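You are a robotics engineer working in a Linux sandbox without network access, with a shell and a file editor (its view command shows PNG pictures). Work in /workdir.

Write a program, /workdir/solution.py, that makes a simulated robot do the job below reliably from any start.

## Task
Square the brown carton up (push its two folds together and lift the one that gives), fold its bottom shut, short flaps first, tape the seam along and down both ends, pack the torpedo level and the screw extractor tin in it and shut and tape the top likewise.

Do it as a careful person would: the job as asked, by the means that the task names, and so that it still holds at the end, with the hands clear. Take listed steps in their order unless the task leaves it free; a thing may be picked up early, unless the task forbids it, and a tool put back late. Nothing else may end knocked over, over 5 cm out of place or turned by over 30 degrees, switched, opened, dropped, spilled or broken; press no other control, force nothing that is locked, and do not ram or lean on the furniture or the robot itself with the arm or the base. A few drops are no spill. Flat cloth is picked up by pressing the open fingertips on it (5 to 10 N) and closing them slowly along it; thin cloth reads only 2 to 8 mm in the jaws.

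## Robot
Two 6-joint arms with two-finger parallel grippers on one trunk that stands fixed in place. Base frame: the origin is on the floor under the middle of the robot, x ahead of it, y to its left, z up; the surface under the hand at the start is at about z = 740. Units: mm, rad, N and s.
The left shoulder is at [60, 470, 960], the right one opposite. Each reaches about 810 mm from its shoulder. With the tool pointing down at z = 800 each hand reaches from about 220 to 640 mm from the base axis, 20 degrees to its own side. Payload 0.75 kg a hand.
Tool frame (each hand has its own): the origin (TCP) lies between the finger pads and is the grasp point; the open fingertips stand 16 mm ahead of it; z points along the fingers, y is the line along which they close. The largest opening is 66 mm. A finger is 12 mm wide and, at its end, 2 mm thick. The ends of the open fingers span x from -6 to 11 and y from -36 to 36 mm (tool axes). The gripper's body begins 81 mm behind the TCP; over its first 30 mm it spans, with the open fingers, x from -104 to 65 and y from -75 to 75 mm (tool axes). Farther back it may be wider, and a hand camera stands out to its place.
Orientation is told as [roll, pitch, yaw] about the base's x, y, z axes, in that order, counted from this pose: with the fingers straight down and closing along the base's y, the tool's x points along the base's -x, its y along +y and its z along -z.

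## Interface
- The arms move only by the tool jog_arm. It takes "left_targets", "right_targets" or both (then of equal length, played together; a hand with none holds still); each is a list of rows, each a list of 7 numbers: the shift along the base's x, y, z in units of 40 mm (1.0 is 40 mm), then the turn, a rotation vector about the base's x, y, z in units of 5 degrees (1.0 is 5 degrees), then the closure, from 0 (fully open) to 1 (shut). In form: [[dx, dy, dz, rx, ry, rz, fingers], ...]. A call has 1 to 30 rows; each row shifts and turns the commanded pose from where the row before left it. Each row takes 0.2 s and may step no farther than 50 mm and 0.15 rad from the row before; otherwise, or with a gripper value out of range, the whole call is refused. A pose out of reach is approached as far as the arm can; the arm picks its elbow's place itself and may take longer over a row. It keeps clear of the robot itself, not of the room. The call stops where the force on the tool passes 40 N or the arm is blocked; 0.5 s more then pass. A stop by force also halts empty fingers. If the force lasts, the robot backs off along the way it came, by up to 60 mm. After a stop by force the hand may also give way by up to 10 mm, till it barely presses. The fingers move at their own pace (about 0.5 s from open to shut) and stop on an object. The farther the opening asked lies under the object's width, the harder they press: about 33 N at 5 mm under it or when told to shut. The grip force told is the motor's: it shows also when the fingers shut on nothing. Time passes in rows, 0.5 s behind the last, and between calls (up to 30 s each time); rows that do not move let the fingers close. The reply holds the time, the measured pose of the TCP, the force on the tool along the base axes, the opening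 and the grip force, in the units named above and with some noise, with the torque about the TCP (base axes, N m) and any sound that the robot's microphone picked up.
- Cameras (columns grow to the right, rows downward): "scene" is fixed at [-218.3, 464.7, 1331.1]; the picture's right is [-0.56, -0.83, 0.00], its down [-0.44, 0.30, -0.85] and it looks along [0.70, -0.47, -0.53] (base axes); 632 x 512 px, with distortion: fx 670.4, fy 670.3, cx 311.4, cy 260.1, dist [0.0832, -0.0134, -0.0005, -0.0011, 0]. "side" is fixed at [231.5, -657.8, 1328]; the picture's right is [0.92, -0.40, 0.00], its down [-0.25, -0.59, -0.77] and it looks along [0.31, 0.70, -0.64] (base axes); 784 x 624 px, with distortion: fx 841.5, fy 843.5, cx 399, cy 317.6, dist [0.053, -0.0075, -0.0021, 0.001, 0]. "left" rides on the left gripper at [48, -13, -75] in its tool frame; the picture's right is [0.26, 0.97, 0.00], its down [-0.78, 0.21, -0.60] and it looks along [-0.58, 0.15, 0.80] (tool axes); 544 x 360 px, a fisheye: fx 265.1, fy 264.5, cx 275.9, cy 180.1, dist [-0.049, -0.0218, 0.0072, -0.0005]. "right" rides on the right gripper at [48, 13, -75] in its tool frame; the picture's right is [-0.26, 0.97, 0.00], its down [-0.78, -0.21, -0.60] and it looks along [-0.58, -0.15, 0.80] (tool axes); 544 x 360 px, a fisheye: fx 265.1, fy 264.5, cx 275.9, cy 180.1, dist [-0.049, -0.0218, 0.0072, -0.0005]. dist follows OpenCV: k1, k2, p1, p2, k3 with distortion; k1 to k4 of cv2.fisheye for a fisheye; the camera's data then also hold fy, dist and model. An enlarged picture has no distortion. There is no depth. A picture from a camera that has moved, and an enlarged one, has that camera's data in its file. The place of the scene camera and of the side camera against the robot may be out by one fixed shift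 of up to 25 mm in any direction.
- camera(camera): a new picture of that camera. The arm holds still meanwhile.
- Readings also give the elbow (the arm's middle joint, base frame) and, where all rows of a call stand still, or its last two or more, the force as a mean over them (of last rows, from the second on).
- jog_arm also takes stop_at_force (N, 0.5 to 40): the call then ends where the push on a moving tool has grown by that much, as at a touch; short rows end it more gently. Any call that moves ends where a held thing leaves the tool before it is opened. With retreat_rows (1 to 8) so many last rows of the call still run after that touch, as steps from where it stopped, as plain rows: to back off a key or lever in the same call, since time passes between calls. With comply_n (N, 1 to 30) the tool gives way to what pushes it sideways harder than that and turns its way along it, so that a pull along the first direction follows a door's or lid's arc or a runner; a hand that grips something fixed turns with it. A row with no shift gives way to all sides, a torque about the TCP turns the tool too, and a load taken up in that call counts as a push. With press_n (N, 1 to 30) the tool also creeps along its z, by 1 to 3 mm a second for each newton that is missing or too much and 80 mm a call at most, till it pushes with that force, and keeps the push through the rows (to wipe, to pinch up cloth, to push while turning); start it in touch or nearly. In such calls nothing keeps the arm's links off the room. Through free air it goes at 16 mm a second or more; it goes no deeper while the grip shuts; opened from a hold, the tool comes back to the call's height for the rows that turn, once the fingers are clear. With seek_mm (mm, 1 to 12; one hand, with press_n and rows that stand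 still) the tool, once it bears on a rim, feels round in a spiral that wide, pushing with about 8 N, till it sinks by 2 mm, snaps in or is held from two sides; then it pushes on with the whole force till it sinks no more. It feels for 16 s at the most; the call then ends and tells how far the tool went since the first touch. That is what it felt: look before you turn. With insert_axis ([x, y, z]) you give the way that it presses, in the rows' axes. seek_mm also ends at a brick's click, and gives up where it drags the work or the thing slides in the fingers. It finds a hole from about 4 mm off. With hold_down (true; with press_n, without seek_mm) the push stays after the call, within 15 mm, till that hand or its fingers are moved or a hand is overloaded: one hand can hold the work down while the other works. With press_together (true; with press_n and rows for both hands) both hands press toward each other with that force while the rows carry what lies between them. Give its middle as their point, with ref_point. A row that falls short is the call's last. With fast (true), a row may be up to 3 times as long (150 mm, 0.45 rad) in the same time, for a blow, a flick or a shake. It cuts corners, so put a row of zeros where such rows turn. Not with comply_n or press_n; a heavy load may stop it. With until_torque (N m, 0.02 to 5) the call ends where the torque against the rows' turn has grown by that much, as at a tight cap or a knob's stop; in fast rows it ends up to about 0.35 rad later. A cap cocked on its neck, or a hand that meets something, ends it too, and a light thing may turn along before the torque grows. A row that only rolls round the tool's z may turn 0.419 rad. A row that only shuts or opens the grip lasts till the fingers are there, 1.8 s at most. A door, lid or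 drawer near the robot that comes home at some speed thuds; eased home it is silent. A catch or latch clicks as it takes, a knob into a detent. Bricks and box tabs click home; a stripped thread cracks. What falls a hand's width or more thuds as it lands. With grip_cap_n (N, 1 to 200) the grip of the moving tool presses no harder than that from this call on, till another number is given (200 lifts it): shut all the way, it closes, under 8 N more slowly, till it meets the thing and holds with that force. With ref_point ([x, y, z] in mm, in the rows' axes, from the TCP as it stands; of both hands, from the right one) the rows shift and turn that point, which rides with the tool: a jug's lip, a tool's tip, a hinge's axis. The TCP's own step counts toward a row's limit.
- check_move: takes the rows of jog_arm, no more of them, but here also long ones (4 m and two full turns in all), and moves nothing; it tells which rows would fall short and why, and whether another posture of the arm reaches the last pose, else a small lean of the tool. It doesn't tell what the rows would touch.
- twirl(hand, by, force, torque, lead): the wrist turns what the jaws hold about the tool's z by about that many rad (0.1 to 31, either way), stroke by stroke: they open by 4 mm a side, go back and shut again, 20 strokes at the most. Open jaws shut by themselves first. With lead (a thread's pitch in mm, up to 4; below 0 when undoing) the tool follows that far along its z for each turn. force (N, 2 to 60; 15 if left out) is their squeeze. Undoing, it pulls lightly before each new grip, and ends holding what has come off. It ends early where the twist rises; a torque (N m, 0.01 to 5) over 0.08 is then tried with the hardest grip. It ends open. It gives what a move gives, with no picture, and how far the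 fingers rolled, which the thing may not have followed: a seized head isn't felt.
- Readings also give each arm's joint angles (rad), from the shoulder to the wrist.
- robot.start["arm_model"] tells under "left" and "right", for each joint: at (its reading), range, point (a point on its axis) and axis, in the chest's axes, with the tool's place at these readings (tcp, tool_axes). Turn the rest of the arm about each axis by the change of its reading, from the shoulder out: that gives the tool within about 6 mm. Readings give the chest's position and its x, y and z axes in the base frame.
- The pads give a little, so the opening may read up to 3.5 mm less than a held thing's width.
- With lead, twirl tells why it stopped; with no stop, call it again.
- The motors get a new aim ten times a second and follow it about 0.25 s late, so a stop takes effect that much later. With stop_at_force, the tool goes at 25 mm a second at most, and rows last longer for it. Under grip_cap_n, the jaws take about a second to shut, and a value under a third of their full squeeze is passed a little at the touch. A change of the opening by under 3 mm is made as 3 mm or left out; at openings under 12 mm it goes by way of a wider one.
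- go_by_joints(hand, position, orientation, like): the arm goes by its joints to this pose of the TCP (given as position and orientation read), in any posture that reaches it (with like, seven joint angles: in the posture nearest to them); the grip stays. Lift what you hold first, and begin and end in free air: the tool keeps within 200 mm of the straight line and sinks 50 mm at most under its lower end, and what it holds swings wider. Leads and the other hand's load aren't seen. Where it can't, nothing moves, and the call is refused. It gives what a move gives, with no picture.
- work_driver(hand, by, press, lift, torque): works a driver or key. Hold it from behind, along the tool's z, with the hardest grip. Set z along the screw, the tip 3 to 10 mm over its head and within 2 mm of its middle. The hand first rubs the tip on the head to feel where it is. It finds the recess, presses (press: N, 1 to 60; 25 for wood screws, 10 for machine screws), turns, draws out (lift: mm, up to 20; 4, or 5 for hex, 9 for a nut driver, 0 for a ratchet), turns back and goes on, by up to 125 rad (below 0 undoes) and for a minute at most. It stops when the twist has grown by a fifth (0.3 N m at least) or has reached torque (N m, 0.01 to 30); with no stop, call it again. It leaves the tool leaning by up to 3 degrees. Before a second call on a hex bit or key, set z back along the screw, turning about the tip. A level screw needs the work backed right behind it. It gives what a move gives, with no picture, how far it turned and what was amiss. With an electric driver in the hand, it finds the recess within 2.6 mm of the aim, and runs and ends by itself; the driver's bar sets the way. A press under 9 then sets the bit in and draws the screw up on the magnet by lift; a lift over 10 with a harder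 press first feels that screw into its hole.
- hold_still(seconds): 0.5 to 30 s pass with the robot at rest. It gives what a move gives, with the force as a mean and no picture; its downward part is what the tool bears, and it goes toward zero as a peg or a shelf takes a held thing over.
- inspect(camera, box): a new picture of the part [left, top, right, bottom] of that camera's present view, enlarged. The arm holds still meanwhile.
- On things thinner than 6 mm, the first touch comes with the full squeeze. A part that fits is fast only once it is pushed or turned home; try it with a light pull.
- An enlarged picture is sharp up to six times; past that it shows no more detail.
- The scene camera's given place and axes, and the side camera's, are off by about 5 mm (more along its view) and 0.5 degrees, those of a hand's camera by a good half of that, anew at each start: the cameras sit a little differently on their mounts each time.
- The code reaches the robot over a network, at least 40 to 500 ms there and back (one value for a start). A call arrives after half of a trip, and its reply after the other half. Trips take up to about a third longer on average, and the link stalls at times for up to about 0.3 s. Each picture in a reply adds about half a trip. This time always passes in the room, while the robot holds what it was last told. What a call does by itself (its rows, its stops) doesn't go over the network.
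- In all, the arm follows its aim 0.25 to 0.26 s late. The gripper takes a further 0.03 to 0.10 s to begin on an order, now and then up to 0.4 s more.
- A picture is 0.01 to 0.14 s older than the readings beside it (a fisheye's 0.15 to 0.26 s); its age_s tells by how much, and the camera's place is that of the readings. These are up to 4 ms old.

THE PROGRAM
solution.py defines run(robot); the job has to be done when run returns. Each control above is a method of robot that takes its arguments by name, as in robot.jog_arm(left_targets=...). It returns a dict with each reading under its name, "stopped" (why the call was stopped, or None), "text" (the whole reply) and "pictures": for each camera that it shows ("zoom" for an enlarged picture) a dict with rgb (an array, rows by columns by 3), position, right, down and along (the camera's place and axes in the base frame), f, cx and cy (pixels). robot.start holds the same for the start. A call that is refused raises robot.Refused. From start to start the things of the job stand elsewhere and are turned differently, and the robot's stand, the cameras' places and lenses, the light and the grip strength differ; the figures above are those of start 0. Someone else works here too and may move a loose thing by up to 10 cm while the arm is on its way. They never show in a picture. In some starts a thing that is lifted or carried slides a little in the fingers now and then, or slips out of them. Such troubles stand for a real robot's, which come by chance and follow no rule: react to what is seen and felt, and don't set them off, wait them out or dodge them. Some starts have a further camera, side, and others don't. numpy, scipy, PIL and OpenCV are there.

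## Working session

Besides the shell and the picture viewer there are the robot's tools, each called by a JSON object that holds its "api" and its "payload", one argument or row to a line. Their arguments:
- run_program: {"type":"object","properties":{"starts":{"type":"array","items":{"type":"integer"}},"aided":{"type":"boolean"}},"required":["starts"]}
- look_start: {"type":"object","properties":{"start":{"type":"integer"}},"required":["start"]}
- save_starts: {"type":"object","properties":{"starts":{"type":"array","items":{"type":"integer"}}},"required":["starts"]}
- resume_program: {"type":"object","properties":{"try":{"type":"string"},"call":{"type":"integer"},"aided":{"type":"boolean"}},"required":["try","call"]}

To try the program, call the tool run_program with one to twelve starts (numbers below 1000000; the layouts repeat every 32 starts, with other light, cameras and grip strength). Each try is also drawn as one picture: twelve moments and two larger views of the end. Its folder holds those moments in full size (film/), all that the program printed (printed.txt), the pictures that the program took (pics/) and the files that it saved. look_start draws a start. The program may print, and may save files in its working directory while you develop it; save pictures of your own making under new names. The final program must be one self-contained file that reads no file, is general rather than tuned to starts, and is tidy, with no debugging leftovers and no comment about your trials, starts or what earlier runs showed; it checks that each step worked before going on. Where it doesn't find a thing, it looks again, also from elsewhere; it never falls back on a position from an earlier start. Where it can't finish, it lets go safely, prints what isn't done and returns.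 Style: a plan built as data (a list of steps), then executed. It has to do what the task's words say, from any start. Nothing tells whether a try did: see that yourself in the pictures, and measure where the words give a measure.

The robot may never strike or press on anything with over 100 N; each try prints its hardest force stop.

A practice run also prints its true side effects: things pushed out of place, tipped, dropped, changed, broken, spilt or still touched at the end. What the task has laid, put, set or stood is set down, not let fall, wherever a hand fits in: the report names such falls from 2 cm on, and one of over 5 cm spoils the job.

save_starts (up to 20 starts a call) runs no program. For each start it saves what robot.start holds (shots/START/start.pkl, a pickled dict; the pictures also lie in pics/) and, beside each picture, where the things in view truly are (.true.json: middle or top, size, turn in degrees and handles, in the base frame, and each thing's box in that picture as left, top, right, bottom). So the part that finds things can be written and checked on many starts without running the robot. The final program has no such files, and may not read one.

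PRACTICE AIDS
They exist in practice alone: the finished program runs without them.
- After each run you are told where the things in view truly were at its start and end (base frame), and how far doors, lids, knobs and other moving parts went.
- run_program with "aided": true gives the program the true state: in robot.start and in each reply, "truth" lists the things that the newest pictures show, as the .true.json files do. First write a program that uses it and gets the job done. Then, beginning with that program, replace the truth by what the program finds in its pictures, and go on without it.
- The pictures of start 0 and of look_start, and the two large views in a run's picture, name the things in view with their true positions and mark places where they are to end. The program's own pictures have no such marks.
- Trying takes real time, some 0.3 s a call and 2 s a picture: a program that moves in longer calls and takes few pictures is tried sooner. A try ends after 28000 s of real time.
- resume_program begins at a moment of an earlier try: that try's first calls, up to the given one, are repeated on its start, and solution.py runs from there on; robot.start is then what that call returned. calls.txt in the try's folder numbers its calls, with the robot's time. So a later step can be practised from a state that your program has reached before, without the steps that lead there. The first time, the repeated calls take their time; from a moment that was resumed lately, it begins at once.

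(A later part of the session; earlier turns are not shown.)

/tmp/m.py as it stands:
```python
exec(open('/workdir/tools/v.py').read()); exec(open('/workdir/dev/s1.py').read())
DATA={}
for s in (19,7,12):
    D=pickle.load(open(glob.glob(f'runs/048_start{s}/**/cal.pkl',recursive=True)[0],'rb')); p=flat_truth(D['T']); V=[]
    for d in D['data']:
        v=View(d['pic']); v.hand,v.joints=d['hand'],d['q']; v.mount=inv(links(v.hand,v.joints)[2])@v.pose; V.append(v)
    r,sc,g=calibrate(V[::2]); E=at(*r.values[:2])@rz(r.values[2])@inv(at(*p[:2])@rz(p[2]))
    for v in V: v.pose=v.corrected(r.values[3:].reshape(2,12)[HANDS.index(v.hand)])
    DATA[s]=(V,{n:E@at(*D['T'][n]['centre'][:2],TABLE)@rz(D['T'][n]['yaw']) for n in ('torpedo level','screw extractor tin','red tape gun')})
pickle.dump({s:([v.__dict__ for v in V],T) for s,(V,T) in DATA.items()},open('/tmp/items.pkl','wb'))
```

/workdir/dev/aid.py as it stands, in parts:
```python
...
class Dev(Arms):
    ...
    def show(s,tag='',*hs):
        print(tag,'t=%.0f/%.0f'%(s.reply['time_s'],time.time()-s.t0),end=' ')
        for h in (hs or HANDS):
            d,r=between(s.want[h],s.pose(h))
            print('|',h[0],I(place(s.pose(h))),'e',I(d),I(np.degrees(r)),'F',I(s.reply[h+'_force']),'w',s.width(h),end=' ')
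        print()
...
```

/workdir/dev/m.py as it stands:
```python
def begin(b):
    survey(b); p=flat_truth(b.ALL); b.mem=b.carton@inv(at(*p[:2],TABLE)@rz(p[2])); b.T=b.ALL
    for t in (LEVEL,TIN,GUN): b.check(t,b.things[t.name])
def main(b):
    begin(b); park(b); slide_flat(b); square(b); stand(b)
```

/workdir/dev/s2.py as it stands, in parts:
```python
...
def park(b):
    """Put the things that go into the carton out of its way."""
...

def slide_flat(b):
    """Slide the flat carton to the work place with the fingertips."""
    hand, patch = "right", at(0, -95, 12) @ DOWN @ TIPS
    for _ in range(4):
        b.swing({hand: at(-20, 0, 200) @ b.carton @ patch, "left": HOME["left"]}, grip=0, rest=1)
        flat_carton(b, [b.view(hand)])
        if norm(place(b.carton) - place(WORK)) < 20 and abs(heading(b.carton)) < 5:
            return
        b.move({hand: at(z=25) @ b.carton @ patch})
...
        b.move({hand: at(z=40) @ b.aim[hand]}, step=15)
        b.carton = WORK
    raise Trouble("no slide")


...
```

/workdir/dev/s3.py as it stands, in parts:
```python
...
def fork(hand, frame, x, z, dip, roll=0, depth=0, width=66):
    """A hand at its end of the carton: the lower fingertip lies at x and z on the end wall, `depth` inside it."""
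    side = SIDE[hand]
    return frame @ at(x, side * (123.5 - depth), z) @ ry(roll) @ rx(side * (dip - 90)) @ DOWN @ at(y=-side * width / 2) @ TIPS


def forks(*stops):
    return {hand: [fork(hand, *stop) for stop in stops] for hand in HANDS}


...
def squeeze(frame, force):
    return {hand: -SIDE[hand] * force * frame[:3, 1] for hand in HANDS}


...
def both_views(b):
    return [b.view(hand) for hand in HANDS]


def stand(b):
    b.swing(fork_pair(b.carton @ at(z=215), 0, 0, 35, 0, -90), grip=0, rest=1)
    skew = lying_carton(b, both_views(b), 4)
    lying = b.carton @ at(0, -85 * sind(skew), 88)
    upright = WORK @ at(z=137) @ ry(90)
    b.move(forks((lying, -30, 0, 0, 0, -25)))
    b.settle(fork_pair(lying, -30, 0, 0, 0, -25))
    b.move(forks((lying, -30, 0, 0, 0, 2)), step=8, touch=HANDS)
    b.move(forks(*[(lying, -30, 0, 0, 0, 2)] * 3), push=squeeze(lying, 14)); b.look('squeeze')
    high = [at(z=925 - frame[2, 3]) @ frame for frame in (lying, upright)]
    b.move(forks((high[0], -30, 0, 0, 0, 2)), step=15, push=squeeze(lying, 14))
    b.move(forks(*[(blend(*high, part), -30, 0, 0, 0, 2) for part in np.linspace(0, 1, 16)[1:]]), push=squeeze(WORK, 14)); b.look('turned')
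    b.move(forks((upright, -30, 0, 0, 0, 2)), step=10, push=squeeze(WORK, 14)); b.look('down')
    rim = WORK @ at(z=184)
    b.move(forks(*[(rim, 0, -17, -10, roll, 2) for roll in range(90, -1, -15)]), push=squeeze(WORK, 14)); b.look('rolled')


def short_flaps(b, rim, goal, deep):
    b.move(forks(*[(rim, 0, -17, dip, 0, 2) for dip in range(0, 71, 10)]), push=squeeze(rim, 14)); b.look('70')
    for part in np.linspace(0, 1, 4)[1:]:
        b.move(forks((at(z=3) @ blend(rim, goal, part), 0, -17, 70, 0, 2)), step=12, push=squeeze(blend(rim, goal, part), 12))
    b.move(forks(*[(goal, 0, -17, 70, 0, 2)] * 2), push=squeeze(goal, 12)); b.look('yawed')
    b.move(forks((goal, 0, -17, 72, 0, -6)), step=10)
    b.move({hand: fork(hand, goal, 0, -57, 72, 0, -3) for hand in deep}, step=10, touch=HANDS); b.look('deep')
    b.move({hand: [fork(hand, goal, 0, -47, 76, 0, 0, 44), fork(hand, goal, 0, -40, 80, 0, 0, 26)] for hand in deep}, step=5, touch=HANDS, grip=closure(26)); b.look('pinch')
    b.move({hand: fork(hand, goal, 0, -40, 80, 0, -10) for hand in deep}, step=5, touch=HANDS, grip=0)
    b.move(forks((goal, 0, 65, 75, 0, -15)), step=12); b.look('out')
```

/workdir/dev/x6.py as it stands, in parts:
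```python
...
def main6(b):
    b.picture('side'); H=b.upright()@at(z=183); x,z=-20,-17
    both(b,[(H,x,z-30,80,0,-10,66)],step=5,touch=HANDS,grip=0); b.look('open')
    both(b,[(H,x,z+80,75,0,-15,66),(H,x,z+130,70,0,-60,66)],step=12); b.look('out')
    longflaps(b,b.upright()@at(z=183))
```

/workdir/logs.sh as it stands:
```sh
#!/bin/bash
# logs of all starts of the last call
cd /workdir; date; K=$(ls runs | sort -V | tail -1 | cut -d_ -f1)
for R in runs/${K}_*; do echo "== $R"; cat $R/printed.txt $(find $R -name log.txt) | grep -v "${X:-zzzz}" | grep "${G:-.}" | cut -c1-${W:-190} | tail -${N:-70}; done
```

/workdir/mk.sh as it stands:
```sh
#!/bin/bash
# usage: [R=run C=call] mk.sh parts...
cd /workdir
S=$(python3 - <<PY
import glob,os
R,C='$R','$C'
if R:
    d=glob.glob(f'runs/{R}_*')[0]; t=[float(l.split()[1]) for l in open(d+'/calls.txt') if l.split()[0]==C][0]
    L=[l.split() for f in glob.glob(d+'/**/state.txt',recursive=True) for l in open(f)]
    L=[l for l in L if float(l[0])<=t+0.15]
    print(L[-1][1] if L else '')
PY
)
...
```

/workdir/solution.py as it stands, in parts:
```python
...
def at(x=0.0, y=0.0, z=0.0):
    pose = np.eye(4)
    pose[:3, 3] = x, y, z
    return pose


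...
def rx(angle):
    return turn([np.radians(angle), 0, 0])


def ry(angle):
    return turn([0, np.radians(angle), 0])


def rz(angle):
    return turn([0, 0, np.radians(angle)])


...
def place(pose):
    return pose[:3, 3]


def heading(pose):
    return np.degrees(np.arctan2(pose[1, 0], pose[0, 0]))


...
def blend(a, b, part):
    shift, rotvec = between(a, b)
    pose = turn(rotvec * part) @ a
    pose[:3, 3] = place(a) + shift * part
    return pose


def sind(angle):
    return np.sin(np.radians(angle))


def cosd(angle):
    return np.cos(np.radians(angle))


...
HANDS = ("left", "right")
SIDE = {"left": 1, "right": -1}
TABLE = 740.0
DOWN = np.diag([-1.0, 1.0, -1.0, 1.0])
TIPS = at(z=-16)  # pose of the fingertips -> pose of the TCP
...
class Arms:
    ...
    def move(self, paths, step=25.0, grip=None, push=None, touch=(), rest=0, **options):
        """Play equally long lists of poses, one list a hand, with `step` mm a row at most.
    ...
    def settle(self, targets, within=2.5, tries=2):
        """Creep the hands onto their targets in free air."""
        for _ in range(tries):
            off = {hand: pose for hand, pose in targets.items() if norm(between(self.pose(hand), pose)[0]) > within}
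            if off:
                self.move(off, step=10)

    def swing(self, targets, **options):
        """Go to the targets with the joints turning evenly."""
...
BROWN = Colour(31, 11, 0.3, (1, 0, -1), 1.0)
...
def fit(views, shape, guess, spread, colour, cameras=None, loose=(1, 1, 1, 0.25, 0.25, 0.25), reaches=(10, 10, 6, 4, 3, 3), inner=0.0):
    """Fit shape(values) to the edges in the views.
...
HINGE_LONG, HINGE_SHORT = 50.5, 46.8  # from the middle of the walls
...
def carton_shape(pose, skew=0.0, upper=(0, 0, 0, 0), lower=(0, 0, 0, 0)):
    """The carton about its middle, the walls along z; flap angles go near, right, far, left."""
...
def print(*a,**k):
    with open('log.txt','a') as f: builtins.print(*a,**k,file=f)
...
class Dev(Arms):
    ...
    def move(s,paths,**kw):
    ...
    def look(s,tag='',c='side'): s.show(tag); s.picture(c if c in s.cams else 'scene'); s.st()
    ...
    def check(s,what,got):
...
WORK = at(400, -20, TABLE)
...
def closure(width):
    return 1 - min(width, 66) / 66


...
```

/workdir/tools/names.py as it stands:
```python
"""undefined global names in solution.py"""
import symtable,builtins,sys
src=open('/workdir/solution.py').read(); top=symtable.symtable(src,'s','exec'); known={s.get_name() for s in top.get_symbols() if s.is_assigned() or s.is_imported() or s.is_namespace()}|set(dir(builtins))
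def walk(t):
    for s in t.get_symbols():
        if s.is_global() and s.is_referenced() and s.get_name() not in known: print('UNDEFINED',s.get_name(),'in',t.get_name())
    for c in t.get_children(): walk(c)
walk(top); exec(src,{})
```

```bash
cd /workdir && python3 - <<'E'
s=open('dev/s3.py').read()
a=s.index('def short_flaps')
s=s[:a].replace('at(z=137) @ ry(90)','at(z=136) @ ry(90)').replace('at(z=184)','at(z=183)')+'''def short_flaps(b, rim, goal, deep):
    b.move(forks(*[(rim, 0, -17, dip, 0, 2) for dip in range(0, 71, 10)]), push=squeeze(rim, 14)); b.look('70')
    b.move(forks((rim, 0, -17, 72, 0, -6)), step=10)
    b.move({hand: fork(hand, rim, 0, -57, 72, 0, -3) for hand in deep}, step=10, touch=HANDS); b.look('deep')
    b.move({hand: [fork(hand, rim, 0, -47, 76, 0, 0, 44), fork(hand, rim, 0, -40, 80, 0, 0, 26)] for hand in deep}, step=5, touch=HANDS, grip=closure(26)); b.look('pinch')
    b.move({hand: fork(hand, rim, 0, -40, 80, 0, -8) for hand in deep}, step=5, touch=HANDS, grip=0)
    b.move(forks((rim, 0, -17, 72, 0, -8)), step=10)
    swivel(b, rim, goal, 72)
    b.move(forks((goal, 0, 60, 80, 0, -15)), step=12); b.look('out')


def swivel(b, start, goal, dip):
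    """Clamp the end walls and slide the carton to another place."""
    b.move(forks((start, 0, -17, dip, 0, 2)), step=8, touch=HANDS)
    b.move(forks(*[(start, 0, -17, dip, 0, 2)] * 3), push=squeeze(start, 12))
    for parts in np.linspace(0, 1, 13)[1:].reshape(3, 4):
        frames = [at(z=3) @ blend(start, goal, part) for part in parts]
        b.move(forks(*[(frame, 0, -17, dip, 0, 2) for frame in frames]), step=15, push=squeeze(frames[-1], 12))
    b.move(forks(*[(goal, 0, -17, dip, 0, 2)] * 2), push=squeeze(goal, 12)); b.look('yawed')
    b.move(forks((goal, 0, -17, dip, 0, -10)), step=6)


TAPING = at(385, -115, TABLE) @ rz(60)
ON_FLAPS, ON_BOTTOM = 183.0, 100.0  # height of the short flaps' hinges


def standing_carton(b, views, height, upper, tag='standing'):
    """Find the standing carton; gives its skew and the angles of its upper flaps."""
    def shape(values):
        pose = at(values[0], values[1], TABLE + height - HINGE_SHORT) @ rz(values[2])
        return carton_shape(pose, values[3], values[4:8], values[8:] + (height == ON_BOTTOM) * 90)

    guess = [*place(b.carton)[:2], heading(b.carton), 0, *upper, 0, 0, 0, 0]
    found = fit(views, shape, guess, [15, 15, 6, 3, 10, 10, 10, 10, 2, 2, 2, 2], BROWN, reaches=(20, 14, 9, 6, 4, 3, 3), inner=0.3)
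    b.carton = at(*found.values[:2], TABLE) @ rz(found.values[2])
    b.check(tag, found)
    return found.values[3], found.values[4:8]


# ---------------------------------------------------------------- long flaps


def reach_in(hand, frame, x, y, z, dip=50, slew=0):
    """A hand that points in from its end of the carton, its fingers closing across the seam."""
    side = SIDE[hand]
    return frame @ at(x, y, z) @ rz(slew) @ rx(side * (dip - 90)) @ rz(-90 * side) @ DOWN @ TIPS


def long_flaps(b, height, upper):
    def left(x, y, z):
        return reach_in("left", b.carton @ at(z=height), x, y, z)

    def near(angle, radius=62, y=25):
        x, z = -85 + radius * sind(angle) - 5 * cosd(angle), 4 + radius * cosd(angle) + 4 * sind(angle)
        return reach_in("right", b.carton @ at(z=height), x, y, z, slew=-15)

    def far(angle, radius=58):
        return left(52 - radius * sind(angle) + 3 * cosd(angle), 62, 4 + radius * cosd(angle) + 4 * sind(angle))

    b.swing({"left": left(40, 190, 110), "right": at(z=70) @ near(-25, 62, -150)}, grip=0, rest=1)
    standing_carton(b, both_views(b), height, upper)
    b.move({"left": left(72, 150, 110), "right": at(z=70) @ near(-25)}, grip={"left": 0, "right": 1})
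    b.settle({"left": left(72, 150, 110), "right": at(z=70) @ near(-25)})
    b.move({"left": [left(72, 85, 50), left(72, 65, 10), left(58, 65, -4)]}, step=10, touch=HANDS); b.look('backstop')
    b.move({"right": [near(-25), near(0), near(15), near(30), near(45), near(60, 60, 20), near(75, 55, 12), near(90, 45, 5)]}, step=10, touch=HANDS)
    b.move({"right": [near(90, 45, 5)] * 3}, push={"right": [0, 0, -15]}); b.look('near flat')
    b.move({"left": [left(66, 65, 10), *(far(angle) for angle in (-12, 0, 15, 30, 45, 60)), far(75, 55), far(90, 52)]}, step=10, touch=HANDS)
    b.move({"left": [far(90, 52)] * 3}, push={"left": [0, 0, -13]}); b.look('far flat')
    b.move({"right": [at(z=40) @ near(90, 45, 5), at(z=110) @ near(90, 45, -120)]}, step=15, grip=0); b.look('off')
'''
open('dev/s3.py','w').write(s)
E
cat >> dev/m.py <<'E'
    short_flaps(b,WORK@at(z=183),TAPING@at(z=183),HANDS); b.carton=TAPING
    long_flaps(b,183,[0,98,0,98])
E
./mk.sh s1 s2 s3 m; python3 - <<'E'
exec(open('/workdir/solution.py').read()); import builtins
LEVEL0=rx(-90)@rz(-90)@DOWN
for h in HANDS:
    s=SIDE[h]; A=at(1,2,3)@rz(10)@rx(s*50)@rz(0 if s>0 else 180)@LEVEL0@TIPS; builtins.print(np.abs(A-reach_in(h,np.eye(4),1,2,3,50,10)).max())
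E
```

```text
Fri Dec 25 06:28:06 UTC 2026
state 0
1.7763568394002505e-15
1.7763568394002505e-15
```

{"api": "run_program", "payload": {
  "starts": [19,24],
  "aided": true
}}

```text
start 19: the program ran to its end; ended at 97 s after 50 calls; force stops 1, the hardest at 40 N; side effects: none; picture: runs/051_start19/film.png
truly, at the start (base frame, mm): brown carton middle [356.0, -142.0, 742.0], turned -91.0 degrees; torpedo level middle [343.0, 150.0, 759.0], turned -143.0 degrees; brown carton inside top [311.0, -141.0, 828.0], turned -91.0 degrees; screw extractor tin middle [520.0, 143.0, 755.0], turned -100.0 degrees; brown carton left wall middle [357.0, -106.0, 749.0], turned to 2.0 degrees (shut 90.0, open 0.0); brown carton left bottom flap middle [267.0, -105.0, 749.0], turned to 0.0 degrees (shut 90.0, open 0.0); brown carton front bottom flap middle [262.0, -140.0, 742.0], turned to 0.0 degrees (shut 90.0, open 0.0); brown carton left top flap middle [447.0, -108.0, 749.0], turned to 0.0 degrees (shut 90.0, open 0.0); brown carton front top flap middle [450.0, -143.0, 742.0], turned to 0.0 degrees (shut 90.0, open 0.0); brown carton back wall middle [353.0, -311.0, 752.0], turned to 178.0 degrees (shut 90.0, open 0.0); brown carton back bottom flap middle [259.0, -310.0, 752.0], turned to 0.0 degrees (shut 90.0, open 0.0); brown carton back top flap middle [447.0, -313.0, 752.0], turned to 0.0 degrees (shut 90.0, open 0.0); brown carton right wall middle [352.0, -347.0, 745.0], turned to 2.0 degrees (shut 90.0, open 0.0); brown carton right bottom flap middle [263.0, -345.0, 745.0], turned to -0.0 degrees (shut 90.0, open 0.0); brown carton right top flap middle [442.0, -348.0, 745.0], turned to -0.0 degrees (shut 90.0, open 0.0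)
truly, at the end (base frame, mm): brown carton middle [383.0, -86.0, 742.0], turned -91.0 degrees; torpedo level middle [338.0, 239.0, 759.0], turned 178.0 degrees; brown carton inside top [339.0, -85.0, 829.0], turned -91.0 degrees; screw extractor tin middle [532.0, 236.0, 755.0], turned -180.0 degrees; brown carton back wall middle [380.0, -256.0, 751.0], turned to 178.0 degrees (shut 90.0, open 0.0); brown carton right wall middle [380.0, -291.0, 745.0], turned to 2.0 degrees (shut 90.0, open 0.0); brown carton back bottom flap middle [286.0, -254.0, 751.0], turned to 0.0 degrees (shut 90.0, open 0.0); brown carton back top flap middle [474.0, -257.0, 751.0], turned to 0.0 degrees (shut 90.0, open 0.0); brown carton left wall middle [384.0, -51.0, 749.0], turned to 2.0 degrees (shut 90.0, open 0.0); brown carton front bottom flap middle [289.0, -84.0, 742.0], turned to 0.1 degrees (shut 90.0, open 0.0); brown carton right bottom flap middle [290.0, -289.0, 745.0], turned to 0.0 degrees (shut 90.0, open 0.0); brown carton front top flap middle [477.0, -88.0, 742.0], turned to 0.0 degrees (shut 90.0, open 0.0); brown carton right top flap middle [470.0, -293.0, 745.0], turned to -0.0 degrees (shut 90.0, open 0.0); brown carton left bottom flap middle [294.0, -49.0, 749.0], turned to 0.0 degrees (shut 90.0, open 0.0); brown carton left top flap middle [474.0, -52.0, 749.0], turned to 0.0 degrees (shut 90.0, open 0.0); leaflet middle [717.0, -166.0, 873.0], turned -95.0 degrees
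truly, parts that move: brown carton left wall turns from 90 (shut) to 0 (open) degrees: 2 at the start, 2 to 2 on the way, 2 at the end; brown carton left bottom flap turns from 90 (shut) to 0 (open) degrees: 0 at the start, 0 to 0 on the way, 0 at the end; brown carton front bottom flap turns from 90 (shut) to 0 (open) degrees: 0 at the start, 0 to 0.1 on the way, 0.1 at the end; brown carton left top flap turns from 90 (shut) to 0 (open) degrees: 0 at the start, 0 to 0 on the way, 0 at the end; brown carton front top flap turns from 90 (shut) to 0 (open) degrees: 0 at the start, 0 to 0 on the way, 0 at the end; brown carton back wall turns from 90 (shut) to 0 (open) degrees: 178 at the start, 178 to 178 on the way, 178 at the end; brown carton back bottom flap turns from 90 (shut) to 0 (open) degrees: 0 at the start, 0 to 0 on the way, 0 at the end; brown carton back top flap turns from 90 (shut) to 0 (open) degrees: 0 at the start, 0 to 0 on the way, 0 at the end

start 24: the program ran to its end; ended at 62 s after 31 calls; force stops 0; side effects: none; picture: runs/051_start24/film.png
truly, at the start (base frame, mm): brown carton middle [420.0, -165.0, 742.0], turned -90.0 degrees; torpedo level middle [654.0, 104.0, 759.0], turned -88.0 degrees; brown carton inside top [375.0, -165.0, 828.0], turned -90.0 degrees; screw extractor tin middle [353.0, 1.0, 755.0], turned -172.0 degrees; brown carton back wall middle [420.0, -335.0, 752.0], turned to 178.0 degrees (shut 90.0, open 0.0); brown carton back bottom flap middle [326.0, -335.0, 752.0], turned to 0.0 degrees (shut 90.0, open 0.0); brown carton front bottom flap middle [326.0, -165.0, 742.0], turned to 0.0 degrees (shut 90.0, open 0.0); brown carton back top flap middle [514.0, -335.0, 752.0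], turned to 0.0 degrees (shut 90.0, open 0.0); brown carton left bottom flap middle [330.0, -130.0, 749.0], turned to 0.0 degrees (shut 90.0, open 0.0); brown carton left wall middle [420.0, -130.0, 749.0], turned to 2.0 degrees (shut 90.0, open 0.0); brown carton front top flap middle [514.0, -165.0, 742.0], turned to 0.0 degrees (shut 90.0, open 0.0); brown carton left top flap middle [510.0, -130.0, 749.0], turned to 0.0 degrees (shut 90.0, open 0.0); red tape gun middle [463.0, -613.0, 769.0], turned 5.0 degrees
truly, at the end (base frame, mm): brown carton middle [420.0, -165.0, 742.0], turned -90.0 degrees; torpedo level middle [721.0, 73.0, 759.0], turned -88.0 degrees; brown carton inside top [375.0, -165.0, 828.0], turned -90.0 degrees; screw extractor tin middle [353.0, 1.0, 755.0], turned -172.0 degrees; red tape gun middle [463.0, -613.0, 769.0], turned 5.0 degrees; brown carton right wall middle [420.0, -370.0, 745.0], turned to 2.0 degrees (shut 90.0, open 0.0); brown carton back wall middle [420.0, -335.0, 752.0], turned to 178.0 degrees (shut 90.0, open 0.0); brown carton back top flap middle [514.0, -335.0, 752.0], turned to 0.0 degrees (shut 90.0, open 0.0); brown carton right bottom flap middle [330.0, -370.0, 745.0], turned to -0.0 degrees (shut 90.0, open 0.0); brown carton back bottom flap middle [326.0, -335.0, 752.0], turned to 0.0 degrees (shut 90.0, open 0.0); brown carton left top flap middle [510.0, -130.0, 749.0], turned to 0.0 degrees (shut 90.0, open 0.0); brown carton front top flap middle [514.0, -165.0, 742.0], turned to 0.0 degrees (shut 90.0, open 0.0); brown carton left wall middle [420.0, -130.0, 749.0], turned to 2.0 degrees (shut 90.0, open 0.0); brown carton left bottom flap middle [330.0, -130.0, 749.0], turned to 0.0 degrees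 (shut 90.0, open 0.0); brown carton front bottom flap middle [326.0, -165.0, 742.0], turned to 0.0 degrees (shut 90.0, open 0.0)
truly, parts that move: brown carton back wall turns from 90 (shut) to 0 (open) degrees: 178 at the start, 178 to 178 on the way, 178 at the end; brown carton back bottom flap turns from 90 (shut) to 0 (open) degrees: 0 at the start, 0 to 0 on the way, 0 at the end; brown carton front bottom flap turns from 90 (shut) to 0 (open) degrees: 0 at the start, 0 to 0 on the way, 0 at the end; brown carton back top flap turns from 90 (shut) to 0 (open) degrees: 0 at the start, 0 to 0 on the way, 0 at the end; brown carton left bottom flap turns from 90 (shut) to 0 (open) degrees: 0 at the start, 0 to 0 on the way, 0 at the end; brown carton left wall turns from 90 (shut) to 0 (open) degrees: 2 at the start, 2 to 2 on the way, 2 at the end; brown carton front top flap turns from 90 (shut) to 0 (open) degrees: 0 at the start, 0 to 0 on the way, 0 at the end; brown carton left top flap turns from 90 (shut) to 0 (open) degrees: 0 at the start, 0 to 0 on the way, 0 at the end
```

```bash
cd /workdir && ./logs.sh
```

```text
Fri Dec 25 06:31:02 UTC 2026
== runs/051_start19
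cal 0.7180671691894531 [ 348. -147.    0.] [ 361.45 -139.34   -0.97] 0.9146110056925996 0.8055555555555556
  check torpedo level (348 153) err (0 -1) 0.1 22 0
  check screw extractor tin (526 146) err (-1 1) 0.0 52 0
  check tape gun (657 -604) err (0 0) 0.3 22 0
  check torpedo level (344 152) err (3 -2) -0.3 22 0
grip t=52/73 | l (344 153 763) e (0 0 -1) (0 0 0) F (3 -3 9) w 21.3 
set t=56/78 | l (339 241 764) e (-1 1 3) (0 0 0) F (3 -1 2) w 21.3 
  check torpedo level (338 242) err (5 -1) 0.2 22 0
  check screw extractor tin (525 148) err (-2 0) -0.0 52 0
grip t=73/94 | l (526 150 763) e (0 0 -1) (0 0 0) F (8 -7 9) w 51.5 
set t=78/100 | l (540 240 770) e (0 0 9) (-1 -1 -1) F (4 0 2) w 51.5 
  check screw extractor tin (537 240) err (0 -1) 0.0 52 0
  check flat (362 -140 -1) share 0.99 n 95 true (361 -139) -1
   carton (356 -142 742) yaw -91.0 tilt 0 wall 2.0 bottom LRFB 0 0 0 0 top LRFB 0 0 0 0
   TEXT ['stopped in row 6 (right hand): the force on the tool passed its limit at 40 N (the readings are from after the stop); the commanded pose is now the measured one']
== runs/051_start24
cal 0.6598674654960632 [ 420. -163.    3.] [ 424.54 -164.46    0.05] 0.8850916295195641 0.7142857142857143
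  check torpedo level (660 106) err (-1 2) -0.2 22 0
  check screw extractor tin (357 1) err (1 0) 0.6 52 0
  check tape gun (613 -651) err (0 -1) -0.2 22 0
  check torpedo level (659 105) err (0 1) -0.4 22 0
MISS t=57/72 | l (658 156 774) e (2 0 0) (0 0 0) F (-21 11 3) w 0.0 
  check torpedo level (726 74) err (0 1) 0.2 22 0
TROUBLE the torpedo level lies out of reach
```

```bash
cd /workdir && tail -5 runs/051_start19/calls.txt | cut -c1-150; python3 - <<'E'
s=open('dev/s2.py').read()
s=s.replace('''        b.move({hand: [b.carton @ patch] * 3}, step=10, push={hand: [0, 0, -10]})
        b.move({hand: WORK @ patch}, step=15, push={hand: [0, 0, -10]}); b.show('slid', hand)
''','''        b.move({hand: [b.carton @ patch] * 3}, step=10, push={hand: [0, 0, -5]}); b.show('press', hand)
        for part in (.25,.5,.75,1):
            b.move({hand: blend(b.carton, WORK, part) @ patch}, step=10, push={hand: [0, 0, -5]}); b.show('slid', hand)
''').replace('at(0, -95, 12) @ DOWN','at(0, -95, 14) @ DOWN')
open('dev/s2.py','w').write(s)
s=open('dev/m.py').read().replace("    begin(b); park(b); slide_flat","    slide_flat"); open('dev/m.py','w').write(s)
E
R=051 C=47 ./mk.sh s1 s2 s3 m
```

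```text
46 90.2 s jog_arm
47 90.3 s camera
48 93.3 s jog_arm
49 95.0 s jog_arm
50 96.7 s jog_arm
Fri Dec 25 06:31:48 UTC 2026
state 0Traceback (most recent call last):
  File "<stdin>", line 4, in <module>
IndexError: list index out of range
```

```bash
cd /workdir; cat mk.sh; ls runs | tail -8; wc -l dev/*.py; cat dev/core.py
```

```text
#!/bin/bash
# usage: [R=run C=call] mk.sh parts...
cd /workdir
S=$(python3 - <<PY
import glob,os
R,C='$R','$C'
if R:
    d=glob.glob(f'runs/{R}_*')[0]; t=[float(l.split()[1]) for l in open(d+'/calls.txt') if l.split()[0]==C][0]
    L=[l.split() for f in glob.glob(d+'/**/state.txt',recursive=True) for l in open(f)]
    L=[l for l in L if float(l[0])<=t+0.15]
    print(L[-1][1] if L else '')
PY
)
(cat dev/core.py dev/sight.py; echo "STATE='$S'"; cat dev/aid.py $(for f in "$@"; do echo dev/$f.py; done)) > solution.py; python3 tools/names.py; date; echo state ${#S}
048_start19
048_start7
049_start19
049_start24
050_start19
050_start24
051_start19
051_start24
   86 dev/aid.py
   78 dev/base.py
   30 dev/c1.py
  266 dev/core.py
    7 dev/m.py
  125 dev/mot.py
   44 dev/s1.py
  166 dev/s2.py
  121 dev/s3.py
  307 dev/sight.py
   34 dev/x1.py
   48 dev/x2.py
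    5 dev/x3.py
   29 dev/x4.py
   11 dev/x5.py
   24 dev/x6.py
   26 dev/x7.py
   11 dev/x8.py
 1418 total
from collections import namedtuple
from copy import copy
from itertools import product

import cv2
import numpy as np
from scipy.ndimage import map_coordinates
from scipy.optimize import least_squares
from scipy.spatial.transform import Rotation

# ---------------------------------------------------------------- geometry
# Poses are 4 x 4 matrices; lengths are in mm and angles in degrees unless noted.


def at(x=0.0, y=0.0, z=0.0):
    pose = np.eye(4)
    pose[:3, 3] = x, y, z
    return pose


def turn(rotvec):
    pose = np.eye(4)
    pose[:3, :3] = cv2.Rodrigues(np.asarray(rotvec, float))[0]
    return pose


def rx(angle):
    return turn([np.radians(angle), 0, 0])


def ry(angle):
    return turn([0, np.radians(angle), 0])


def rz(angle):
    return turn([0, 0, np.radians(angle)])


def inv(pose):
    return np.linalg.inv(pose)


def place(pose):
    return pose[:3, 3]


def heading(pose):
    return np.degrees(np.arctan2(pose[1, 0], pose[0, 0]))


def carry(pose, points):
    return np.asarray(points, float) @ pose[:3, :3].T + pose[:3, 3]


def between(a, b):
    """Shift and rotation vector (rad), in base axes, that lead from pose a to pose b."""
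    return place(b) - place(a), Rotation.from_matrix(b[:3, :3] @ a[:3, :3].T).as_rotvec()


def blend(a, b, part):
    shift, rotvec = between(a, b)
    pose = turn(rotvec * part) @ a
    pose[:3, 3] = place(a) + shift * part
    return pose


def sind(angle):
    return np.sin(np.radians(angle))


def cosd(angle):
    return np.cos(np.radians(angle))


def norm(vector):
    return float(np.linalg.norm(vector))


def wrap(angle, period=360.0):
    return (angle + period / 2) % period - period / 2


# ---------------------------------------------------------------- arms

HANDS = ("left", "right")
SIDE = {"left": 1, "right": -1}
TABLE = 740.0
DOWN = np.diag([-1.0, 1.0, -1.0, 1.0])
TIPS = at(z=-16)  # pose of the fingertips -> pose of the TCP
UPPER_ARM, ELBOW_OFFSET, FOREARM, WRIST = np.hypot(300, 60), np.arctan2(60, 300), 300.0, 199.7
REACH = 590.0  # shoulder to wrist
LIMITS = np.array([[-3.05, 3.05], [-1.81, 1.22], [0.04, 3.10], [-3.05, 3.05], [-1.83, 2.19], [-3.05, 3.05]])
FRICTION = np.array([0.003, 0.014, 0.0083, 0, 0, 0])  # rad by which each joint trails its aim
STIFFNESS = np.array([150e3, 160e3, 230e3, 120e3, 120e3, 120e3])  # N mm / rad


def shoulder(hand):
    return np.array([60.0, 470.0 * SIDE[hand], 960.0])


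def stretch(hand, pose):
    return norm(carry(pose, [0, 0, -WRIST]) - shoulder(hand))


def joints_for(hand, pose, bend=1):
    """The six joint angles (rad) for a TCP pose; the sign of `bend` tells which way the wrist is bent."""
    wrist = carry(pose, [0, 0, -WRIST]) - shoulder(hand)
    span = np.clip(norm(wrist), 20.0, UPPER_ARM + FOREARM - 0.5)
    swing = np.arctan2(wrist[1], wrist[0])
    lift = (np.pi / 2 - np.arctan2(wrist[2], np.hypot(*wrist[:2]))
            - np.arccos((UPPER_ARM ** 2 + span ** 2 - FOREARM ** 2) / (2 * UPPER_ARM * span)))
    elbow = np.pi - np.arccos((UPPER_ARM ** 2 + FOREARM ** 2 - span ** 2) / (2 * UPPER_ARM * FOREARM))
    m = (turn([0, np.pi / 2 - lift - elbow, 0]) @ turn([0, 0, -swing]) @ pose @ ry(-90))[:3, :3]
    roll, pitch, spin = np.arctan2(m[1, 0], -m[2, 0]), np.arccos(np.clip(m[0, 0], -1, 1)), np.arctan2(m[0, 1], m[0, 2])
    sign, half = -SIDE[hand], np.pi * (bend < 0)
    return np.array([sign * swing, lift - ELBOW_OFFSET, elbow + ELBOW_OFFSET,
                     wrap(sign * roll + half, 2 * np.pi), pitch * np.cos(half), wrap(sign * spin + half, 2 * np.pi)])


def links(hand, q):
    """Elbow, wrist and TCP pose for six joint angles."""
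    sign = -SIDE[hand]
    base = at(*shoulder(hand)) @ turn([0, 0, sign * q[0]])
    elbow = base @ turn([0, q[1] + ELBOW_OFFSET, 0]) @ at(z=UPPER_ARM)
    wrist = elbow @ turn([0, q[2] - ELBOW_OFFSET - np.pi / 2, 0]) @ at(x=FOREARM)
    tool = wrist @ turn([sign * q[3], 0, 0]) @ turn([0, q[4], 0]) @ turn([sign * q[5], 0, 0]) @ ry(90) @ at(z=WRIST)
    return place(elbow), place(wrist), tool


def give(hand, q, force):
    """How far the joints' aims have to lie ahead for the hand to push with this force."""
    if not np.any(force):
        return np.zeros(6)
    tcp = place(links(hand, q)[2])
    return np.array([(place(links(hand, q + nudge)[2]) - tcp) @ force / 1e-4 for nudge in np.eye(6) * 1e-4]) / STIFFNESS


def slack(q):
    return float(np.minimum(q - LIMITS[:, 0], LIMITS[:, 1] - q).min())


class Trouble(Exception):
    """A step did not work."""


class Arms:
    """Moves the hands along paths and makes up for the friction of the soft joints."""

    def __init__(self, robot):
        self.robot = robot
        self.reply = robot.start
        self.errors = {hand: np.zeros(12) for hand in HANDS}  # of the six joints' readings and of the camera's mount
        self.aim = {hand: self.pose(hand) for hand in HANDS}
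        self.lead = {hand: np.zeros(6) for hand in HANDS}
        self.push = {hand: np.zeros(3) for hand in HANDS}
        self.grip = {hand: float(self.width(hand) < 60) for hand in HANDS}

    def pose(self, hand):
        pose = turn(Rotation.from_euler("xyz", self.reply[hand + "_orientation"]).as_rotvec()) @ DOWN
        pose[:3, 3] = self.reply[hand + "_position"]
        q = self.joints(hand)
        return links(hand, q + np.radians(self.errors[hand][:6]))[2] @ inv(links(hand, q)[2]) @ pose

    def joints(self, hand):
        return np.delete(self.reply[hand + "_joint angles"], 2)

    def width(self, hand):
        return self.reply[hand + "_width"]

    def lag(self, hand):
        """How far the hand is held back from its aim; it pushes with about 1 N for each mm."""
        return place(self.aim[hand]) - place(self.pose(hand))

    def rows(self, hand, poses, grips, pushes):
        bend, zero = self.joints(hand)[4], np.radians(self.errors[hand][:6])
        q = joints_for(hand, self.aim[hand], bend) - zero
        sent = links(hand, q + self.lead[hand] + give(hand, q, self.push[hand]))[2]
        rows = []
        for pose, grip, push in zip(poses, grips, pushes):
            beyond = stretch(hand, pose) - REACH
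            if beyond > 0:
                pose = at(*(shoulder(hand) - carry(pose, [0, 0, -WRIST])) * beyond / (beyond + REACH)) @ pose
            before, q = q, joints_for(hand, pose, bend) - zero
            self.watch(hand, beyond, q, before)
            self.lead[hand] = np.clip(self.lead[hand] + 5 * (q - before), -FRICTION, FRICTION)
            target = links(hand, q + self.lead[hand] + give(hand, q, push))[2]
            shift, rotvec = between(sent, target)
            part = min(1.0, 49 / max(norm(shift), 1e-6), 0.147 / max(norm(rotvec), 1e-6))
            sent = blend(sent, target, part)
            rows.append([float(v) for v in (*shift * part / 40, *np.degrees(rotvec * part) / 5, grip)])
            self.aim[hand] = pose
        self.grip[hand], self.push[hand] = grips[-1], pushes[-1]
        return rows

    def watch(self, hand, beyond, q, before):
        pass

    def move(self, paths, step=25.0, grip=None, push=None, touch=(), rest=0, **options):
        """Play equally long lists of poses, one list a hand, with `step` mm a row at most.

        `grip` is the closure to reach along the way. Hands named in `touch` end against something and keep
        their push. Tells whether the rows ran to their end."""
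        paths = {hand: [self.aim[hand], *(path if isinstance(path, list) else [path])] for hand, path in paths.items()}
        poses = {hand: [] for hand in paths}
        for i in range(len(next(iter(paths.values()))) - 1):
            legs = [between(path[i], path[i + 1]) for path in paths.values()]
            count = int(np.ceil(max(max(norm(s) / step, norm(r) / min(0.115, step / 150), 0.1) for s, r in legs)))
            for hand, path in paths.items():
                poses[hand] += [blend(path[i], path[i + 1], (k + 1) / count) for k in range(count)]
        rows = {}
        for hand, path in poses.items():
            end = self.grip[hand] if grip is None else grip[hand] if isinstance(grip, dict) else grip
            force = np.asarray((push or {}).get(hand, np.zeros(3)), float)
            grips = list(np.linspace(self.grip[hand], end, len(path) + 1)[1:]) + [end] * rest
            path = path + path[-1:] * rest
            pushes = [self.push[hand] + (force - self.push[hand]) * min(1, (k + 1) / min(4, len(path))) for k in range(len(path))]
            rows[hand] = self.rows(hand, path, grips, pushes)
        done = True
        for first in range(0, len(next(iter(rows.values()))), 30):
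            self.reply = self.robot.jog_arm(**{hand + "_targets": r[first:first + 30] for hand, r in rows.items()}, **options)
            if self.reply["stopped"] or "out of reach" in self.reply["text"]:
                done = False
                break
        for hand in paths:
            if not done:
                self.lead[hand], self.push[hand] = np.zeros(6), np.zeros(3)
            if not done or not (hand in touch or self.push[hand].any()):
                self.aim[hand] = self.pose(hand)
        return done

    def settle(self, targets, within=2.5, tries=2):
        """Creep the hands onto their targets in free air."""
        for _ in range(tries):
            off = {hand: pose for hand, pose in targets.items() if norm(between(self.pose(hand), pose)[0]) > within}
            if off:
                self.move(off, step=10)

    def swing(self, targets, **options):
        """Go to the targets with the joints turning evenly."""
        ends = {}
        for hand, pose in targets.items():
            bend = self.joints(hand)[4]
            ends[hand] = joints_for(hand, self.aim[hand], bend), joints_for(hand, pose, bend)
        count = 1
        while True:
            paths = {hand: [links(hand, a + (b - a) * k / count)[2] for k in range(count + 1)] for hand, (a, b) in ends.items()}
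            legs = [between(a, b) for path in paths.values() for a, b in zip(path, path[1:])]
            if all(norm(s) < 38 and norm(r) < 0.11 for s, r in legs):
                return self.move({hand: path[1:] for hand, path in paths.items()}, step=40, **options)
            count += 1

    def fingers(self, hand, grip, touch=(), **options):
        self.move({hand: self.aim[hand]}, grip=grip, touch=touch, rest=2, **options)
        return self.width(hand)

    def picture(self, camera):
        reply = self.robot.camera(camera=camera)
        self.reply = {**self.reply, **reply}
        return reply["pictures"][camera]

    def view(self, hand):
        view = View(self.picture(hand))
        view.hand, view.joints = hand, self.joints(hand)
        view.mount = inv(links(hand, view.joints)[2]) @ view.pose
        view.pose = view.corrected(self.errors[hand])
        return view
```

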